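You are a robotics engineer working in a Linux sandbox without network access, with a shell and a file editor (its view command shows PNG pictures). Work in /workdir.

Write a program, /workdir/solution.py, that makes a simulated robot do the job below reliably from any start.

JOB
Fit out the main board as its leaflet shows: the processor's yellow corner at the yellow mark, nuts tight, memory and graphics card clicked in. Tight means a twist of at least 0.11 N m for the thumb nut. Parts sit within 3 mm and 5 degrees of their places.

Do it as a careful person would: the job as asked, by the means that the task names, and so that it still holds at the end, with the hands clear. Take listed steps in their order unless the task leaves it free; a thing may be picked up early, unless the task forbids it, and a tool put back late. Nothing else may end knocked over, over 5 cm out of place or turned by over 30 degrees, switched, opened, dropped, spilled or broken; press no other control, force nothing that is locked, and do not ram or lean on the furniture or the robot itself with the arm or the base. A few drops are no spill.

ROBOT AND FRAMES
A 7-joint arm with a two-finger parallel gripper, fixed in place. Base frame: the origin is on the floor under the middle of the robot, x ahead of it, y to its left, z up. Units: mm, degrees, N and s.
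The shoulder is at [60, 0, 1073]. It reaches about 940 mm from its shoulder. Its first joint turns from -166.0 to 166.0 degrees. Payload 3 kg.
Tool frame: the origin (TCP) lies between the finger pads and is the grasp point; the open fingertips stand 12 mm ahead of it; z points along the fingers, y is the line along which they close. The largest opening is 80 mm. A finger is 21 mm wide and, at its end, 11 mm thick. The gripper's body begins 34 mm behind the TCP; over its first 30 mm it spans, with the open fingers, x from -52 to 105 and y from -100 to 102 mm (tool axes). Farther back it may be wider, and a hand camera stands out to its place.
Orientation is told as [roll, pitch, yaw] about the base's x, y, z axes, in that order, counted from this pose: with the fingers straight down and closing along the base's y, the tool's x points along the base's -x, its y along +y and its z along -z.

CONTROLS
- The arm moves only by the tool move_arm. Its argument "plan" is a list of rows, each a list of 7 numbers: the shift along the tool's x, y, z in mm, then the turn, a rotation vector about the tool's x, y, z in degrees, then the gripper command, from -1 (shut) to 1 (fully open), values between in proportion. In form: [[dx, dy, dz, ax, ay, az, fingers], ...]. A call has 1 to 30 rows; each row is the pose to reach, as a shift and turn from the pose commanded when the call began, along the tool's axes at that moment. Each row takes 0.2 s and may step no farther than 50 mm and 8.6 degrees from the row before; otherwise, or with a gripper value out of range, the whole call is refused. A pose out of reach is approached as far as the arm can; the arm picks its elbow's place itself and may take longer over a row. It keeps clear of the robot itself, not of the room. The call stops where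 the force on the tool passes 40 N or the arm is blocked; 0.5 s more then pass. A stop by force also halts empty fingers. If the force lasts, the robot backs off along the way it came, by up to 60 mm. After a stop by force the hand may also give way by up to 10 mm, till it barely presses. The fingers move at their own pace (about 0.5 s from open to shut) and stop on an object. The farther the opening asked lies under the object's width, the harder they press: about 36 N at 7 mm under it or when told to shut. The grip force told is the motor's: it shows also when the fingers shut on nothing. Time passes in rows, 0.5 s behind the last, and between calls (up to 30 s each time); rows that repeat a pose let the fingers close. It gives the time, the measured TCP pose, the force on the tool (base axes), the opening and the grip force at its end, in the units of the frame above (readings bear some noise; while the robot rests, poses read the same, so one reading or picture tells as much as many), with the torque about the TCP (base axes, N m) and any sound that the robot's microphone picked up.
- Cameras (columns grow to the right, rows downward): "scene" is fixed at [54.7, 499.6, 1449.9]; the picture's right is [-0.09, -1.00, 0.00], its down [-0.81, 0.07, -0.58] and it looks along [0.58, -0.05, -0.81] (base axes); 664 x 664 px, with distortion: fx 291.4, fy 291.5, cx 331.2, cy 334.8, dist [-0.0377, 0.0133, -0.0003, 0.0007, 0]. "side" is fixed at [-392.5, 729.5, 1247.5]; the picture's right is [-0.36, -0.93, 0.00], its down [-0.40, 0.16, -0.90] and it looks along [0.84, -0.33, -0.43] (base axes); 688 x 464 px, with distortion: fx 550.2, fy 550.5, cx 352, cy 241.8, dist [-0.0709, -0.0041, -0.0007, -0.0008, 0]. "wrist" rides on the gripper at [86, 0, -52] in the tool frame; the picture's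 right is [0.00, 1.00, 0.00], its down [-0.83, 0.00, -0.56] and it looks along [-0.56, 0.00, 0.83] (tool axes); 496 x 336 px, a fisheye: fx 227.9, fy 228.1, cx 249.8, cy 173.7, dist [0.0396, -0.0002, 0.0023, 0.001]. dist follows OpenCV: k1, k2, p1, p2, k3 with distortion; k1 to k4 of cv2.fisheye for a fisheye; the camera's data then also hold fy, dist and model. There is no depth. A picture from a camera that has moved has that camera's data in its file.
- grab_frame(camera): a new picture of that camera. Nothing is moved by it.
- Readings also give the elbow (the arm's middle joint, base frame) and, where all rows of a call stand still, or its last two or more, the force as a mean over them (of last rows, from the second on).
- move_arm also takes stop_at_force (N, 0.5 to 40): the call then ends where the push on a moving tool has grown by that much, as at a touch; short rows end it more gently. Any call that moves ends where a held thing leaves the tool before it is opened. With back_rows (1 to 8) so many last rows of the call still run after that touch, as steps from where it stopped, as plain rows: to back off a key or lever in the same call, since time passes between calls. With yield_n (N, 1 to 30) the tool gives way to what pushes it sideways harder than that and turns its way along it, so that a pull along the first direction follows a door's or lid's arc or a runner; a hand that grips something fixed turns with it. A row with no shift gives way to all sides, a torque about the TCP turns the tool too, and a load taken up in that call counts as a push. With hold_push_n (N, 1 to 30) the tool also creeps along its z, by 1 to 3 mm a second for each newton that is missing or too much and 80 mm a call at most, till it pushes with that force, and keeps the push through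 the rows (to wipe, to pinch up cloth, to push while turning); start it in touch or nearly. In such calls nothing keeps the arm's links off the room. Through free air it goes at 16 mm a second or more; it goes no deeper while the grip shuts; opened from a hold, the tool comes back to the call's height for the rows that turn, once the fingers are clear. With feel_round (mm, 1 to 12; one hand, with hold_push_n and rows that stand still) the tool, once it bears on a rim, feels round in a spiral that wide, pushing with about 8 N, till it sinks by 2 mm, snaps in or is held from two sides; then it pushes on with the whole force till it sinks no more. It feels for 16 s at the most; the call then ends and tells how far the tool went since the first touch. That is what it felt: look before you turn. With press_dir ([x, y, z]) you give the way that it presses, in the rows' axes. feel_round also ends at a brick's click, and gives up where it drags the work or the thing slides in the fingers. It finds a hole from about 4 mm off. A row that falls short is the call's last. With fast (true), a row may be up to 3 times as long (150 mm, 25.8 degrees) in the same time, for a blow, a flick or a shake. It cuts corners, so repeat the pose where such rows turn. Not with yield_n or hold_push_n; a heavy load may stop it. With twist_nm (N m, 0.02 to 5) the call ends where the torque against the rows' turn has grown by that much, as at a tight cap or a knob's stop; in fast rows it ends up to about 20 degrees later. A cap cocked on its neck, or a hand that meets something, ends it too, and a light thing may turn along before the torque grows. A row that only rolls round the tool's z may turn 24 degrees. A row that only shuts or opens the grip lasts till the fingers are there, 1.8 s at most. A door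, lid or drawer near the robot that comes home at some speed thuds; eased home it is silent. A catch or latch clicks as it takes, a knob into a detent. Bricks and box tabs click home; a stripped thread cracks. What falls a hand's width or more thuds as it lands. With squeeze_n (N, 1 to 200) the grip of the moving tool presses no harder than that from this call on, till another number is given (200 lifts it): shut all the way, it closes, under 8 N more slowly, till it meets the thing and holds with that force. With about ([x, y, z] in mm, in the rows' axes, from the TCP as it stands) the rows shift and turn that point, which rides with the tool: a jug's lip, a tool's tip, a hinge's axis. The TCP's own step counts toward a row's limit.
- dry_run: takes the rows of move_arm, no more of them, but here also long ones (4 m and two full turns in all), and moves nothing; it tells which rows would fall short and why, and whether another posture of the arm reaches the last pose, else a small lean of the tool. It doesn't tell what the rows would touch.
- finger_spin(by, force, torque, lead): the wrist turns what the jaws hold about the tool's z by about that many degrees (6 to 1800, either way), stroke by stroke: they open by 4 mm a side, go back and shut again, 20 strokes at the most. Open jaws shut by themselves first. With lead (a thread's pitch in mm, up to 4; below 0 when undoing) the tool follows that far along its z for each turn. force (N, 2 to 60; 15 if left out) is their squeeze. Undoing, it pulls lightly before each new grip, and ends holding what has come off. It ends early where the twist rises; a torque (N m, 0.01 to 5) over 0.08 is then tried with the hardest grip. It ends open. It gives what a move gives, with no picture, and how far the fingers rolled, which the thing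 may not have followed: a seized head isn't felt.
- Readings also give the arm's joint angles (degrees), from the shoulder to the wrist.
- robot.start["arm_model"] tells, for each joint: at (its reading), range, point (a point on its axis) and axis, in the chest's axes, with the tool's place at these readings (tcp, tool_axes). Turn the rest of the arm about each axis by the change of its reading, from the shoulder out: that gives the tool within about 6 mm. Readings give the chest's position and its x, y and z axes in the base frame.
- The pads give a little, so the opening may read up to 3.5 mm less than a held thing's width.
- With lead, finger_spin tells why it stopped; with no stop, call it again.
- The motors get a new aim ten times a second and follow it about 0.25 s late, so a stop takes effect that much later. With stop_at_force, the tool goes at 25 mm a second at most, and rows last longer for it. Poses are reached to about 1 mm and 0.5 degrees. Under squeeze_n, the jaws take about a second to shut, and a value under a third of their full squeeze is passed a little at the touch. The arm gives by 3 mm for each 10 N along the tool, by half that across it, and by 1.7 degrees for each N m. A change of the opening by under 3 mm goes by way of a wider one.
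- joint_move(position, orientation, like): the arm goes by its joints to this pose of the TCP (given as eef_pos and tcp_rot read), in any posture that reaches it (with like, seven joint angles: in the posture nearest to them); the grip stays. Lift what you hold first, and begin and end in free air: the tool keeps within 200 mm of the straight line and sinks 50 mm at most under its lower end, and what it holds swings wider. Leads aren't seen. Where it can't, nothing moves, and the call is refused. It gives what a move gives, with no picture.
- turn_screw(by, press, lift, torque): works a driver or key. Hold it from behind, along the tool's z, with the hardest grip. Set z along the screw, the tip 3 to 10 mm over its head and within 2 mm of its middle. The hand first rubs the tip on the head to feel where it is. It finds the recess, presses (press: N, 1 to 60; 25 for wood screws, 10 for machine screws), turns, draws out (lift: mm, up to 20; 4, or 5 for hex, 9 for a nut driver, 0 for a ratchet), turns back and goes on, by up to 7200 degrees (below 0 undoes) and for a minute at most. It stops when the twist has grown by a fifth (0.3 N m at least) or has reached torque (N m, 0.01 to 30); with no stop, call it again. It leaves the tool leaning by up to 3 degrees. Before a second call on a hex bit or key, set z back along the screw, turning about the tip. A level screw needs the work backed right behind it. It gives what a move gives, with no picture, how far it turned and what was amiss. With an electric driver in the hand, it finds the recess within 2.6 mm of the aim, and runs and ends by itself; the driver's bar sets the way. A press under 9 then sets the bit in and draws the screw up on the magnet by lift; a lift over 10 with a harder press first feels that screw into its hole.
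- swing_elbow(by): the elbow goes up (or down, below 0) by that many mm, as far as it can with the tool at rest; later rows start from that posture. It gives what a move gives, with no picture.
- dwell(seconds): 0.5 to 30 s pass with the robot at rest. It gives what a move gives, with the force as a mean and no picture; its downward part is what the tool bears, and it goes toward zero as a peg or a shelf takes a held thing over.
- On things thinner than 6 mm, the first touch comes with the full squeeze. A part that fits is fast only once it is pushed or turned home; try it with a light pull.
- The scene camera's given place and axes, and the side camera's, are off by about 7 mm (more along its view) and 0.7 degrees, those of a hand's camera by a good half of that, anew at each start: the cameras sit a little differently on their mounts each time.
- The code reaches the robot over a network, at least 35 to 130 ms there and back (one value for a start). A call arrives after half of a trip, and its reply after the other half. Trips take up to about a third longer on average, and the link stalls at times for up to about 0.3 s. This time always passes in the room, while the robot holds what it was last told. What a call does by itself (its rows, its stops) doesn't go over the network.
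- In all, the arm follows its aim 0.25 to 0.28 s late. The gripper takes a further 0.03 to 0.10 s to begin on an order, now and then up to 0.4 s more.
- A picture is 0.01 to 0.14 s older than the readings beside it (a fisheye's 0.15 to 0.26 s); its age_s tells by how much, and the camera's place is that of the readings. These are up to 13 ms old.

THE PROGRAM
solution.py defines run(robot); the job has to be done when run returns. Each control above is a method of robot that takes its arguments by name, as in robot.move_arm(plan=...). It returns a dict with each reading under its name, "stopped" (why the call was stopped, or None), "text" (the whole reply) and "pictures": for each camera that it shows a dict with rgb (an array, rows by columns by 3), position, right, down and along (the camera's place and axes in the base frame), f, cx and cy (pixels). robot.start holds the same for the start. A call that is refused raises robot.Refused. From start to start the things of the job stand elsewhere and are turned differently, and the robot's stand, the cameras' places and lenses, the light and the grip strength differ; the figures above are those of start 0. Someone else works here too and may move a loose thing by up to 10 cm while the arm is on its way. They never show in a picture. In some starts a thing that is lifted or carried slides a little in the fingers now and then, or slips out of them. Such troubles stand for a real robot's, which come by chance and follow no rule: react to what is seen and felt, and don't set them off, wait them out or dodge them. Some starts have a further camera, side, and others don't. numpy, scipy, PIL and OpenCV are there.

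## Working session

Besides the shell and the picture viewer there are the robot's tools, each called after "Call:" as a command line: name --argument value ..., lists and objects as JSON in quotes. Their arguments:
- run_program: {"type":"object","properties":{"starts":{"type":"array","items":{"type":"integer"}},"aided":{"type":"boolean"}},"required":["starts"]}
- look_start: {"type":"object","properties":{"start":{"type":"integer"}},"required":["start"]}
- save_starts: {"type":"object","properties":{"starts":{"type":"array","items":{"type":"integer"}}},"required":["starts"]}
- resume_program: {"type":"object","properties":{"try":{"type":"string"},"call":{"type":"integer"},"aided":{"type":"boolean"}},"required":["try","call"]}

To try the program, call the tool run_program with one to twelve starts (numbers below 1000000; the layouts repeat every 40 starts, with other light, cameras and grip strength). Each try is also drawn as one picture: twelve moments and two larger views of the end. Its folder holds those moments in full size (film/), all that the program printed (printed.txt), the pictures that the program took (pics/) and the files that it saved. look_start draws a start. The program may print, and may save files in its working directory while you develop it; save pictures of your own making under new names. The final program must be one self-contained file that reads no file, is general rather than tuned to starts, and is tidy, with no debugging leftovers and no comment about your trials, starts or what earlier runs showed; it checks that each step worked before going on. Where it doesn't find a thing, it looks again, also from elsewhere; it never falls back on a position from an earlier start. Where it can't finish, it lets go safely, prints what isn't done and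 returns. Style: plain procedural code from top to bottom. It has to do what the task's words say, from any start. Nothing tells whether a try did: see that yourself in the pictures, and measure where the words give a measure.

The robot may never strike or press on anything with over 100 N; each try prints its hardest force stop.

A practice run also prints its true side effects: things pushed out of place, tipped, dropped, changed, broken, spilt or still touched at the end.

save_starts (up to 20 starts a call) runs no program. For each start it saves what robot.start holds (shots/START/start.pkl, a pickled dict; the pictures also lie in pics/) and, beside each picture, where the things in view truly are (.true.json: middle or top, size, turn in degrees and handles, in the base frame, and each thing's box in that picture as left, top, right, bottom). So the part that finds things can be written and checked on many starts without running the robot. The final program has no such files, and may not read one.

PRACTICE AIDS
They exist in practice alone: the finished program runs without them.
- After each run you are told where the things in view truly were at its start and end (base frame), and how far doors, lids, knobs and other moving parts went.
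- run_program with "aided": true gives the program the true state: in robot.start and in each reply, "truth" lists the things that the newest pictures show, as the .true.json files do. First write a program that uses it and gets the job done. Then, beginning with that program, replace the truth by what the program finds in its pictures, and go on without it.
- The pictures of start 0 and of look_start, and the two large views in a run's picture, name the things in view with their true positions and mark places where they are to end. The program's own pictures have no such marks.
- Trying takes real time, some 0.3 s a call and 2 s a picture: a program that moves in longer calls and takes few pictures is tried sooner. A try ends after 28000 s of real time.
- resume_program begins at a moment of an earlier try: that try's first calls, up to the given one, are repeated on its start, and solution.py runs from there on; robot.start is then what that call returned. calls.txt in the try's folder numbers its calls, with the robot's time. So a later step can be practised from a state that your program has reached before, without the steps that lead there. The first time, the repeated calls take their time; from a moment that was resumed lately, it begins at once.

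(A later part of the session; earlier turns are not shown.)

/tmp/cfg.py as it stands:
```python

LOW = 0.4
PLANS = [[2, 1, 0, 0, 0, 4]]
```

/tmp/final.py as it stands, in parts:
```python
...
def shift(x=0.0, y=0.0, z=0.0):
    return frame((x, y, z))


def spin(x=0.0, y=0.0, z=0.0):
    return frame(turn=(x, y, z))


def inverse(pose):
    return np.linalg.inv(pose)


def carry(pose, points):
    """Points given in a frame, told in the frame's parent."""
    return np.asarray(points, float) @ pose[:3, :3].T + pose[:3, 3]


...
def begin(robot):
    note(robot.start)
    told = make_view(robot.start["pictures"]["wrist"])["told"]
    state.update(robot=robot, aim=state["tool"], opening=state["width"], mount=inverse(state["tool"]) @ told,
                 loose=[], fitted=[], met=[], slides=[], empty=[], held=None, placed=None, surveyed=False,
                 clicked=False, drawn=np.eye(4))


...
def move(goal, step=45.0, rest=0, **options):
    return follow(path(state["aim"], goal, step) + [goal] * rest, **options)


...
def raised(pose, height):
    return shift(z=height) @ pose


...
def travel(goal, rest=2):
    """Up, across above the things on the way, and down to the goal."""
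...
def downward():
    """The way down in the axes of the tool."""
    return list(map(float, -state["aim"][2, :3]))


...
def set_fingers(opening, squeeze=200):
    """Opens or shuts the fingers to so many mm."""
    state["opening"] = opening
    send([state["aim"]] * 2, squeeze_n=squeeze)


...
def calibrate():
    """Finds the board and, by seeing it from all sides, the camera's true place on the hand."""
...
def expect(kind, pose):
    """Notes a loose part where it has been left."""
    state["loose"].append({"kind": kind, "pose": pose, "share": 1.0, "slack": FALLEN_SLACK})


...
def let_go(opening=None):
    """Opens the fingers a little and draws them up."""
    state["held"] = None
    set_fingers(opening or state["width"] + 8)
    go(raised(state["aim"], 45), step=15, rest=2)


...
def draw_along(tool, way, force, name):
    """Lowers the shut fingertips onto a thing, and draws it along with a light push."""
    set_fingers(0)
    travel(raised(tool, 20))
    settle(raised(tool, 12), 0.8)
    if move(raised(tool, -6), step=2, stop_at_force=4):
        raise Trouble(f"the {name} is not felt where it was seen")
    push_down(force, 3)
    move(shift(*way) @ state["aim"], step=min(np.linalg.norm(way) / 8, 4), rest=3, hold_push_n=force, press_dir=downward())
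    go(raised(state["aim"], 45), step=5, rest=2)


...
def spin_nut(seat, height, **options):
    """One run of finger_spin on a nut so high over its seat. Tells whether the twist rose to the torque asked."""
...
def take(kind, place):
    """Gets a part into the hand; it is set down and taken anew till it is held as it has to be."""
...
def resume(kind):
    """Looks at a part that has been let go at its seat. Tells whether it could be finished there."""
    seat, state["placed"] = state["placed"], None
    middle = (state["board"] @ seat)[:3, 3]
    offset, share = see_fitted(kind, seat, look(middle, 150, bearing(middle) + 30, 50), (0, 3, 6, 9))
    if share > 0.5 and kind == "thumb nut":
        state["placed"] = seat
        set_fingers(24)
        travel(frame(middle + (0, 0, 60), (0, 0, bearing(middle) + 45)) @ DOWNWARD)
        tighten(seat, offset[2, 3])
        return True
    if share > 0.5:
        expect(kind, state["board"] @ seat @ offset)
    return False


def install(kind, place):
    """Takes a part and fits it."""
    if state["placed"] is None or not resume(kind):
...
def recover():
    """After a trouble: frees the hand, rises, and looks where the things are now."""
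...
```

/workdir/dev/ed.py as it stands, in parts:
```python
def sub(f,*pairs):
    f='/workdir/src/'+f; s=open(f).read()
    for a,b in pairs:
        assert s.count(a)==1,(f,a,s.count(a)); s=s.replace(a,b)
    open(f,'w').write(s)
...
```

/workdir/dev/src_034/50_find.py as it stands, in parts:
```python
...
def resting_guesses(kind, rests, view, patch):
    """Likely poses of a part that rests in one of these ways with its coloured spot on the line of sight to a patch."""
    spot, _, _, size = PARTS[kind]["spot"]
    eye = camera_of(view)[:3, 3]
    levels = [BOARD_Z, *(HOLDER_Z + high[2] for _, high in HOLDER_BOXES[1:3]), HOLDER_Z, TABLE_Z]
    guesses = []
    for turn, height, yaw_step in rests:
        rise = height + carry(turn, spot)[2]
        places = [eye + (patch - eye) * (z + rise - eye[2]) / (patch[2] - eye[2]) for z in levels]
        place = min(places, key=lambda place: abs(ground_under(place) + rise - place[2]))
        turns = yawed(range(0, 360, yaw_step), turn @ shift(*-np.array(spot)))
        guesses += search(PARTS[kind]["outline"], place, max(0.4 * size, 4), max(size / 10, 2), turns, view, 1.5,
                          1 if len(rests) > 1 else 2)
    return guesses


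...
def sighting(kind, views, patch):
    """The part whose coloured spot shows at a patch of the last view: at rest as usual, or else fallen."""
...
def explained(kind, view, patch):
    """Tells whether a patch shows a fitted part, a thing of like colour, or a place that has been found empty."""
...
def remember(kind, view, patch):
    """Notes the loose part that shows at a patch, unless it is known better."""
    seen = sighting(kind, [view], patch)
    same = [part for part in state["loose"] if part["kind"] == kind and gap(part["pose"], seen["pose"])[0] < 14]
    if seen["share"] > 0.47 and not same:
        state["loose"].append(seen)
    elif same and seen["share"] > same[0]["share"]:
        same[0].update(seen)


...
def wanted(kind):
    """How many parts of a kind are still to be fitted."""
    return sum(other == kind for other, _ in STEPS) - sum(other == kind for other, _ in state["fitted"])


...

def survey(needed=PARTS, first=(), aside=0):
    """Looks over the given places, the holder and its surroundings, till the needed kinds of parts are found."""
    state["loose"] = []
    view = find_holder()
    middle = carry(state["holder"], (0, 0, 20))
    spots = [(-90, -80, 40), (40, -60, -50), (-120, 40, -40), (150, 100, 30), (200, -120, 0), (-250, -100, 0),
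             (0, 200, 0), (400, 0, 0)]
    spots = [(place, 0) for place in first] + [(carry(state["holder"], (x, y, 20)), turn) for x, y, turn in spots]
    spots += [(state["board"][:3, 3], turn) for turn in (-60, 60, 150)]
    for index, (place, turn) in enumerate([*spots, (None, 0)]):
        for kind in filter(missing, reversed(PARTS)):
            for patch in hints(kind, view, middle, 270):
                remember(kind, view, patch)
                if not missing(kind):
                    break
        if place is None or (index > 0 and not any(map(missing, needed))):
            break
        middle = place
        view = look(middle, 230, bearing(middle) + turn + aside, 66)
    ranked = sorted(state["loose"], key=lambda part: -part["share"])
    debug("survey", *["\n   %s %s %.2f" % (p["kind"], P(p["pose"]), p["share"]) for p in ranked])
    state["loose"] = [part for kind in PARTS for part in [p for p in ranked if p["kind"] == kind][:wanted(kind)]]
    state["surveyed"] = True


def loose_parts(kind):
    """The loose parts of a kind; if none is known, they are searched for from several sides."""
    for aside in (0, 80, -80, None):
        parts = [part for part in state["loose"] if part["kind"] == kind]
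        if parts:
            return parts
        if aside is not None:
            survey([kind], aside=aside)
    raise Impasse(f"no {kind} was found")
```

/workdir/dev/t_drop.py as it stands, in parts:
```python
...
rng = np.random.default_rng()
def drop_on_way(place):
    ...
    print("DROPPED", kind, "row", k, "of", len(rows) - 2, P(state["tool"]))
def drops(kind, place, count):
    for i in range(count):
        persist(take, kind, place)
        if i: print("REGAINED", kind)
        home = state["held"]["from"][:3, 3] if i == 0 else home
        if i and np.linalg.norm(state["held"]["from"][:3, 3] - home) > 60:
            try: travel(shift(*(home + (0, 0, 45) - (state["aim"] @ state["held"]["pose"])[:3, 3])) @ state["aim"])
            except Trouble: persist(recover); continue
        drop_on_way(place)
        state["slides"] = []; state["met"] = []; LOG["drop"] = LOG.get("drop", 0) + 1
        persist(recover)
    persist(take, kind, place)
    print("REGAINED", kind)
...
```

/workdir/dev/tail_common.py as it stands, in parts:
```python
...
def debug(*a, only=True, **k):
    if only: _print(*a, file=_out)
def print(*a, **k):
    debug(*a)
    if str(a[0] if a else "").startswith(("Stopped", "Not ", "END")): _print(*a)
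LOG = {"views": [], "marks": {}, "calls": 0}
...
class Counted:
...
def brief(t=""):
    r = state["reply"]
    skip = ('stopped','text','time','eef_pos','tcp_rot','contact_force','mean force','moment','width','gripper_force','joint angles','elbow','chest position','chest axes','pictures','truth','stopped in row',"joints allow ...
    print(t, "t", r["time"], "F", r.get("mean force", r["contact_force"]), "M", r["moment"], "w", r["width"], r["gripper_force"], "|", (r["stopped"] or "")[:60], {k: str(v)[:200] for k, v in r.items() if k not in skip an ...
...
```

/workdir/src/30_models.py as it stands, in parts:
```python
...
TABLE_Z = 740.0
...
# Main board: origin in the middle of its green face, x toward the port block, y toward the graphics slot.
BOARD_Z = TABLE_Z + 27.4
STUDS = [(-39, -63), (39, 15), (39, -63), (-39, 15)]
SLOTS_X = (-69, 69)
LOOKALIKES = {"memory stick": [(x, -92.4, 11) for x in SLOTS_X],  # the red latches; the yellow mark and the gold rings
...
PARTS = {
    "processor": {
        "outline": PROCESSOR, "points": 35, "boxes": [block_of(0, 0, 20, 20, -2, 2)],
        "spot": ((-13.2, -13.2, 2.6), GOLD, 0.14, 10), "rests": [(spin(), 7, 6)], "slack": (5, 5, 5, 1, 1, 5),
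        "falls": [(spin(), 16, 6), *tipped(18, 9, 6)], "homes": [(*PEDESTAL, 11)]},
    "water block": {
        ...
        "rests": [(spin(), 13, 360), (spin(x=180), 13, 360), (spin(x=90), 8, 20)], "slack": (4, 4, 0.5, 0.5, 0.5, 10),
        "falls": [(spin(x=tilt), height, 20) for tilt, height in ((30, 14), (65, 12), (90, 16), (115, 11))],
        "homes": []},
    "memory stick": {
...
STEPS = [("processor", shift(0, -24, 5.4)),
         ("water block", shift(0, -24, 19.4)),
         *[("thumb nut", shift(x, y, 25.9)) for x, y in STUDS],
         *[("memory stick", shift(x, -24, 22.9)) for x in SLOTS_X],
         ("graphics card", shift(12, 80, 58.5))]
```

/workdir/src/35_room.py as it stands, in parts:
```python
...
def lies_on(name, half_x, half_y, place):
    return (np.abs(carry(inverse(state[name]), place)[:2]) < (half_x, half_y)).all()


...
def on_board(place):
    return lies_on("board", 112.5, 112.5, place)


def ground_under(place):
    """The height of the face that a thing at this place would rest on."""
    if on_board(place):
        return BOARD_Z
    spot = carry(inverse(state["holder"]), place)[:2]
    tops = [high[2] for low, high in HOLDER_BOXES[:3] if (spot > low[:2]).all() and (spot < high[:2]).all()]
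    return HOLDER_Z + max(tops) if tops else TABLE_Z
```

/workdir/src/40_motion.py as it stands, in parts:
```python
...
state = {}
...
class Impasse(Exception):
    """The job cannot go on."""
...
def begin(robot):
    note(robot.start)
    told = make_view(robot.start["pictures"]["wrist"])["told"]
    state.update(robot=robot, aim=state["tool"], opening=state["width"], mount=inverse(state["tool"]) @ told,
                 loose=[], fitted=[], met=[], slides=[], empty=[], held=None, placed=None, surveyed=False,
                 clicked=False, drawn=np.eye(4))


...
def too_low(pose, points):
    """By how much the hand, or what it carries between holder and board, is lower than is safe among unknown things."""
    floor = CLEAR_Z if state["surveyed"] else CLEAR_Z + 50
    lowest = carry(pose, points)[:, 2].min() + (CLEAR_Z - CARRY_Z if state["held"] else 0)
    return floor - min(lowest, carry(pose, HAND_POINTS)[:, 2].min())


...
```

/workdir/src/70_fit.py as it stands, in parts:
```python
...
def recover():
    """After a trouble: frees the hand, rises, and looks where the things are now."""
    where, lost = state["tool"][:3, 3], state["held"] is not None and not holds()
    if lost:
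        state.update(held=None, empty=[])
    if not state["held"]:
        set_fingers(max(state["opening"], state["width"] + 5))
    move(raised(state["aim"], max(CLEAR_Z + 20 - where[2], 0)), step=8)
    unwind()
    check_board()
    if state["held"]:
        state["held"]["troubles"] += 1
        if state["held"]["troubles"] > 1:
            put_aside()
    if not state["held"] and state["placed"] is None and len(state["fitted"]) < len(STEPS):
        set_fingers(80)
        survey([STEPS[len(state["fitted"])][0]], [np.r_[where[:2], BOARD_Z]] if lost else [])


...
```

View /tmp/a.png

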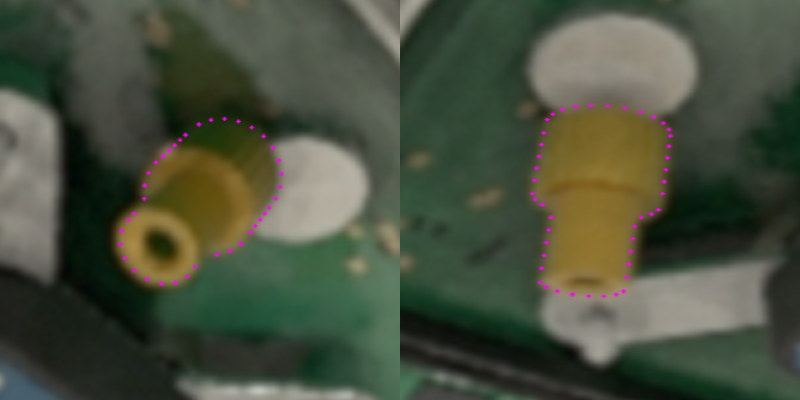

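```bash
cd /workdir && cat > /tmp/e.py <<'E'
exec(open('/workdir/dev/ed.py').read())
sub('30_models.py',
("""        "falls": [(spin(x=tilt), height, 20) for tilt, height in ((30, 14), (65, 12), (90, 16), (115, 11))],
""","""        "falls": [(spin(x=tilt), height, 20) for tilt, height in ((30, 14), (65, 12), (90, 16), (115, 11), (150, 15))],
"""),
("BOARD_Z = TABLE_Z + 27.4\n","BOARD_Z = TABLE_Z + 27.4\nCOOLER_Z = BOARD_Z + 30  # the top of the fitted water block\n"))
sub('35_room.py',
("""    if on_board(place):
        return BOARD_Z
""","""    if on_board(place):
        covered = not wanted("water block") and lies_on("board", 25, 25, place + 24 * state["board"][:3, 1])
        return COOLER_Z if covered else BOARD_Z
"""))
sub('50_find.py',
("    levels = [BOARD_Z, ","    levels = [COOLER_Z, BOARD_Z, "),
("""    seen = sighting(kind, [view], patch)
    same =""","""    seen = sighting(kind, [view], patch)
    if explained(kind, view, carry(seen["pose"], PARTS[kind]["spot"][0])):
        return
    same ="""),
("""    for aside in (0, 80, -80, None):
        parts = [part for part in state["loose"] if part["kind"] == kind]
        if parts:
            return parts
        if aside is not None:
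            survey([kind], aside=aside)
    raise Impasse(f"no {kind} was found")""","""    for count in range(4):
        parts = [part for part in state["loose"] if part["kind"] == kind]
        if parts:
            return parts
        if count == 2:
            state["empty"] = []
        if count < 3:
            survey([kind])
    raise Impasse(f"no {kind} was found")"""),
("def survey(needed=PARTS, first=(), aside=0):","def survey(needed=PARTS):"),
('''    """Looks over the given places, the holder and its surroundings, till the needed kinds of parts are found."""
    state["loose"] = []
''','''    """Looks where a part was lost, over the holder and round it, till the needed kinds of parts are found."""
    state["loose"] = []
    aside = (0, 80, -80)[state["surveys"] % 3]
'''),
("""    spots = [(place, 0) for place in first] + [(carry(state["holder"], (x, y, 20)), turn) for x, y, turn in spots]
""","""    spots = [(carry(state["holder"], (x, y, 20)), turn) for x, y, turn in spots]
    spots = [(place, 0) for place in state["losses"][::-1]] + spots
"""),
("""    state["surveyed"] = True
""","""    state["surveys"] += 1
"""))
sub('40_motion.py',
("""loose=[], fitted=[], met=[], slides=[], empty=[], held=None, placed=None, surveyed=False,
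""","""loose=[], fitted=[], met=[], slides=[], empty=[], losses=[], held=None, placed=None, surveys=0,
"""),
('state["surveyed"]','state["surveys"]'))
sub('70_fit.py',
("""    if lost:
        state.update(held=None, empty=[])
""","""    if lost:
        kind, place = STEPS[len(state["fitted"])]
        state.update(held=None, empty=[], losses=state["losses"][-1:] + [np.r_[where[:2], BOARD_Z]])
        if kind == "thumb nut" and np.linalg.norm(carry(inverse(state["board"] @ place), where)[:2]) < 15:
            state["placed"] = place  # it may have dropped onto its stud
"""),
("""        survey([STEPS[len(state["fitted"])][0]], [np.r_[where[:2], BOARD_Z]] if lost else [])
""","""        survey([STEPS[len(state["fitted"])][0]])
"""))
E
python3 /tmp/e.py; grep -n 'surveyed\|survey(' src/*.py; cat src/65_drag.py src/67_card.py
```

```text
src/50_find.py:220:def survey(needed=PARTS):
src/50_find.py:256:            survey([kind])
src/70_fit.py:172:        survey()
src/70_fit.py:239:        survey([STEPS[len(state["fitted"])][0]])
src/70_fit.py:261:        survey()
# ---------------------------------------------------------------- bringing things within reach

# Sturdy places to pinch, with their widths and the fingers' opening: the board's port block and power socket,
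# and the holder's empty processor stand.
BOARD_HANDLES = [*[(grip(95.5, y, 9.5, yaw), 17, 26) for y in (-70, -29, 12) for yaw in (90, 270)],
                 *[(grip(-94.5, y, 4, yaw), 11, 16.5) for y in (-55, -30) for yaw in (90, 270)]]
HOLDER_HANDLES = [(grip(*PEDESTAL, 2.5, yaw), 30, 39) for yaw in (90, 270)]


def drag(name, handles, way, lift=0.0):
    """Pinches the board or the holder and slides it over the table, with all that lies on it."""
    things, options = obstacles(), []
    for holding, width, opening in handles:
        tool = state[name] @ holding
        options.append((awkwardness(tool) + strain(shift(*way) @ tool), (tool, width, opening)))
    cost, (tool, width, opening) = cheapest(options, lambda handle: crowding(handle[0], handle[2], things))
    debug("drag", name, way, width, round(cost))
    if cost > 150:
        raise Trouble(f"the {name} cannot be reached")
    set_fingers(opening)
    travel(raised(tool, 45))
    reach_round(tool, name)
    set_fingers(0)
    start, aim = state["tool"][:3, 3], state["aim"]
    slide = [raised(aim, lift), *path(raised(aim, lift), raised(shift(*way) @ aim, lift), 5), *[shift(*way) @ aim] * 3]
    arrived = abs(state["width"] + 1 - width) < 3 and follow(slide, stop_at_force=25)
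    brief("dragged")
    moved = shift(*((state["tool"][:3, 3] - start) * (1, 1, 0)))
    if name == "holder":
        for part in state["loose"]:
            part["pose"] = moved @ part["pose"] if on_holder(part["pose"][:3, 3]) else part["pose"]
        state["drawn"] = moved @ state["drawn"]
    state[name] = moved @ state[name]
    let_go(opening)
    if not arrived:
        state["met"].append((tool, opening))
        raise Trouble(f"the {name} did not slide")


def way_in(tools, points, others):
    """The slide toward the table's front that brings the tool poses within reach, and its points past other things."""
    options = []
    for turn in (0, -15, 15, -30, 30):
        direction = carry(spin(z=yaw_of(state["holder"]) + turn), (0, -1, 0))
        for length in range(20, 150, 5):
            if max(overreach(shift(*(length * direction)) @ tool) for tool in tools) < -10:
                room = min(clearance(points + step * direction, others) for step in range(5, length + 1, 5))
                options.append((abs(turn) + length + 100 * max(3 - room, 0), length * direction))
                break
    if not options:
        raise Trouble("a place is too far away")
    return min(options, key=lambda option: option[0])[1]


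def fetch_board():
    """Draws the board nearer if a place on it that is still to be filled lies out of reach."""
    tools = [raised(state["board"] @ place @ GRIPS[kind][0][1], height)
             for kind, place in STEPS[len(state["fitted"]):] for height in (0, 45)]
    if max(map(overreach, tools)) > 0:
        points = carry(state["board"], box_points(BOARD_BOXES[:1], 10))
        way = way_in(tools, points, [(state["holder"], HOLDER_BOXES[:1])] + loose_things(state["loose"]))
        check_board()
        drag("board", BOARD_HANDLES, way)
        check_board()


def fetch_holder(kind):
    """Draws the holder nearer if a part of this kind stands on it out of reach."""
    parts = [part for part in loose_parts(kind) if on_holder(part["pose"][:3, 3])]
    poses = [part["pose"] if tilt_of(part["pose"]) < 10 else shift(*part["pose"][:3, 3]) @ shift(z=-10)
             for part in parts]
    if kind == "graphics card" and parts:
        poses.append(state["holder"] @ shift(*CARD_HOME))
    tools = [raised(pose @ GRIPS[kind][0][1], height) for pose in poses for height in (0, 45)]
    if tools and max(map(overreach, tools)) > 0:
        points = carry(state["holder"], box_points(HOLDER_BOXES[:1], 10))
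        beside = [part for part in state["loose"] if not on_holder(part["pose"][:3, 3])]
        way = way_in(tools, points, [(state["board"], BOARD_BOXES[:1])] + loose_things(beside))
        find_holder()
        drag("holder", HOLDER_HANDLES, way)


def return_holder():
    """Slides the holder back by as much as it was drawn, with its front lifted over the table's edge."""
    way = -state["drawn"][:3, 3]
    if np.linalg.norm(way) > 15:
        find_holder()
        drag("holder", HOLDER_HANDLES, way, 6)




# ---------------------------------------------------------------- a fallen graphics card

def bracket_grip(slant):
    """The tool on the end of the card's bracket: from the top at slant 0, from the stripes' side at 90."""
    corner = shift(84, -18.5, 51.5) @ spin(x=max(slant - 90, 0)) @ shift(y=12)
    return corner @ spin(x=min(slant, 90)) @ grip(0, 10.5, 0, 270)


def tipping(pose):
    """The card's and the tool's poses as a card is tipped up from its fan, over its cover's edge, then its contacts."""
    cover, contacts = shift(0, 18.5, -45.2), shift(0, -14, -56.4)
    cards = [pose @ cover @ spin(x=angle) @ inverse(cover) for angle in np.linspace(0, 71, 27)]
    cards += [cards[-1] @ contacts @ spin(x=angle) @ inverse(contacts) for angle in np.linspace(2.5, 38.5, 16)]
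    return cards, [card @ bracket_grip(max(104 - 3.4 * index, 27)) for index, card in enumerate(cards)]


def pull_card(part, way):
    """Slides a card that lies flat over the table, under the shut fingertips."""
    touch = part["pose"] @ shift(0, -18.5, -12)
    tool = min((touch @ spin(x=slant) @ grip(0, 10.5, 0, 270) for slant in range(90, 136, 5)), key=awkwardness)
    debug("pull", P(tool @ DOWNWARD), overreach(tool), way)
    draw_along(tool, way, 8, "graphics card")
    part["pose"] = shift(*way) @ part["pose"]


def lean_card(part, views):
    """Pinches the bracket of the flat card lightly, and tips the card over till it leans on the holder's rear clips."""
    reach_for(part, views, lambda: (0, (bracket_grip(104), 1.5, 14)))
    set_fingers(0, squeeze=5)
    cards, tools = tipping(part["pose"])
    brief("pinched " + D(inverse(state["holder"]) @ cards[-1] @ shift(0, -14, -56.4)))
    debug("over", [round(overreach(p)) for p in tools[::4]], [round(wrist_bend(p)) for p in tools[::4]])
    tipped_up = 0.5 < state["width"] < 3 and follow(tools[1:] + tools[-1:], stop_at_force=9)
    brief("tipped")
    let_go(14)
    expect("graphics card", cards[-1])
    if not tipped_up:
        raise Trouble("the graphics card did not tip up")


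def raise_card(part, views):
    """Takes a card that lies flat behind the holder a step on: it is pulled square to the holder, or leaned on it."""
    find_holder()
    foot = inverse(state["holder"]) @ part["pose"] @ shift(0, 18.5, -45.2) @ spin(x=90)
    space, front = foot[1, 3] - 160, -state["holder"][:3, 1]
    short = 1.15 * max(map(overreach, tipping(part["pose"])[1]))
    debug("raise card", D(foot), short)
    if tilt_of(foot) > 8 or abs(yaw_of(foot)) > 45 or abs(foot[0, 3]) > 120 or space < -5:
        raise Trouble("the graphics card cannot be raised where it lies")
    if short > 0 or abs(yaw_of(foot)) > 2.5 or abs(foot[0, 3]) > 35:
        if short + 8 > space:
            drag("holder", HOLDER_HANDLES, front * (short + 12 - space))
        aside = (np.clip(foot[0, 3], -20, 20) - foot[0, 3]) * state["holder"][:3, 0]
        pull_card(part, aside + front * (max(short + 12, space) + 6))
    else:
        if abs(space - 38) > 1:
            drag("holder", HOLDER_HANDLES, front * (38 - space))
        lean_card(part, views)


def stow_card():
    """Stands the held card between its clips on the holder."""
    held, pose = state["held"], state["holder"] @ shift(*CARD_HOME)
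    travel(raised(pose, 52) @ inverse(held["pose"]))
    swings = [state["tool"] @ spin(y=angle) @ held["pose"] for angle in (0, -5, 5, -10, 10)]
    seen, share = best_fit(card_outline, swings, [snap()], (4, 0.5, 4, 0.5, 4, 0.5),
                           reaches=(9, 7, 5, 3, 2), axes=state["tool"])
    debug("stow", D(inverse(state["tool"] @ held["pose"]) @ seen), round(share, 2))
    if share > 0.5:
        held["pose"] = inverse(state["tool"]) @ seen
    tool = pose @ inverse(held["pose"])
    touch_down(tool, 32)
    if state["tool"][2, 3] > tool[2, 3] + 10:
        push_down(8, 3, feel_round=3)
        brief("feel " + D(inverse(tool) @ state["tool"]))
    if state["tool"][2, 3] > tool[2, 3] + 10:
        raise Trouble("the graphics card does not go between its clips")
    let_go()
    expect("graphics card", pose)
```

```bash
cd /workdir && cat > /tmp/e.py <<'E'
exec(open('/workdir/dev/ed.py').read())
sub('70_fit.py',
("""        kind, place = STEPS[len(state["fitted"])]
        state.update(held=None, empty=[], losses=state["losses"][-1:] + [np.r_[where[:2], BOARD_Z]])
        if kind == "thumb nut" and np.linalg.norm(carry(inverse(state["board"] @ place), where)[:2]) < 15:
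            state["placed"] = place  # it may have dropped onto its stud
""","""        place = STEPS[len(state["fitted"])][1]
        if state["held"]["kind"] == "thumb nut" and np.hypot(*carry(inverse(state["board"] @ place), where)[:2]) < 15:
            state["placed"] = place  # it may have dropped onto its stud
        state.update(held=None, empty=[], losses=state["losses"][-1:] + [np.r_[where[:2], BOARD_Z]])
"""),
("""        expect(kind, state["board"] @ seat @ offset)
    return False
""","""        expect(kind, state["board"] @ seat @ offset)
    else:
        set_fingers(80)
        survey([kind])
    return False
"""))
sub('62_slide.py',
("""    move(shift(*way) @ state["aim"], step=min(np.linalg.norm(way) / 8, 4), rest=3, hold_push_n=force, press_dir=downward())
""","""    step = min(np.linalg.norm(way) / 8, 4)
    move(shift(*way) @ state["aim"], step=step, rest=3, hold_push_n=force, press_dir=downward())
"""))
s=open('/workdir/dev/t_drop.py').read()
i=s.index('def drops(')
s=s[:i]+'''def regain(kind, place):
    if state["placed"] is not None and resume(kind):
        print("ON STUD"); raise Impasse("on stud")
    take(kind, place)
def drops(kind, place, count):
    for i in range(count):
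        persist(regain, kind, place)
        if i: print("REGAINED", kind)
        home = state["held"]["from"][:3, 3] if i == 0 else home
        if i and np.linalg.norm(state["held"]["from"][:3, 3] - home) > 60:
            try: travel(shift(*(home + (0, 0, 45) - (state["aim"] @ state["held"]["pose"])[:3, 3])) @ state["aim"])
            except Trouble: persist(recover); continue
        drop_on_way(place)
        state["slides"] = []; state["met"] = []; LOG["drop"] = LOG.get("drop", 0) + 1
        persist(recover)
    persist(regain, kind, place)
    print("REGAINED", kind)
def quick_tighten(seat, height):
    state["held"] = None
    spin_nut(seat, height, by=400, force=20, torque=0.08)
def persist(action, *arguments):
    for attempt in range(TRIES):
        try:
            if attempt: recover()
            return action(*arguments)
        except Trouble as trouble:
            debug("TROUBLE", trouble); brief(); last = trouble
    raise last
def trial(robot):
    global tighten, check_fitted
    begin(Counted(robot)); calibrate(); survey()
    COUNTS = PLANS[int(rng.integers(len(PLANS)))]; print("PLAN", COUNTS)
    tighten = quick_tighten; check_fitted = lambda kind, seat: None
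    for index, (kind, place) in enumerate(STEPS[:len(COUNTS)]):
        if len(state["fitted"]) > index: continue
        try:
            debug("=====", kind)
            if kind not in ("processor", "graphics card"): persist(clear_holder)
            if COUNTS[index]: drops(kind, place, COUNTS[index])
            if index < len(COUNTS) - 1:
                persist(install, kind, place)
                if kind == "thumb nut": state["fitted"][-1] = (kind, raised(state["fitted"][-1][1], 3.5))
        except (Trouble, Impasse, robot.Refused) as trouble:
            print(f"Stopped: {trouble}. after drop {LOG.get('drop')}")
            if kind != "memory stick": break
            if state["held"]: let_go()
            state["fitted"] += STEPS[len(state["fitted"]):8]
    print("END drops", LOG.get("drop"), COUNTS)
'''
open('/workdir/dev/t_drop.py','w').write(s)
open('/tmp/cfg.py','w').write("\nLOW = 0.1\nTRIES = 7\nPLANS = [[0, 0, 0, 0, 0, 0, 0, 3, 2]]\n")
E
python3 /tmp/e.py; ./build.sh dev/tail_common.py dev/t_drop.py /tmp/cfg.py; python3 dev/strip.py /tmp/final.py; cp -r src dev/src_038
```

```text
unused top: []
lines 2016 longest 120 over 120: 0
```

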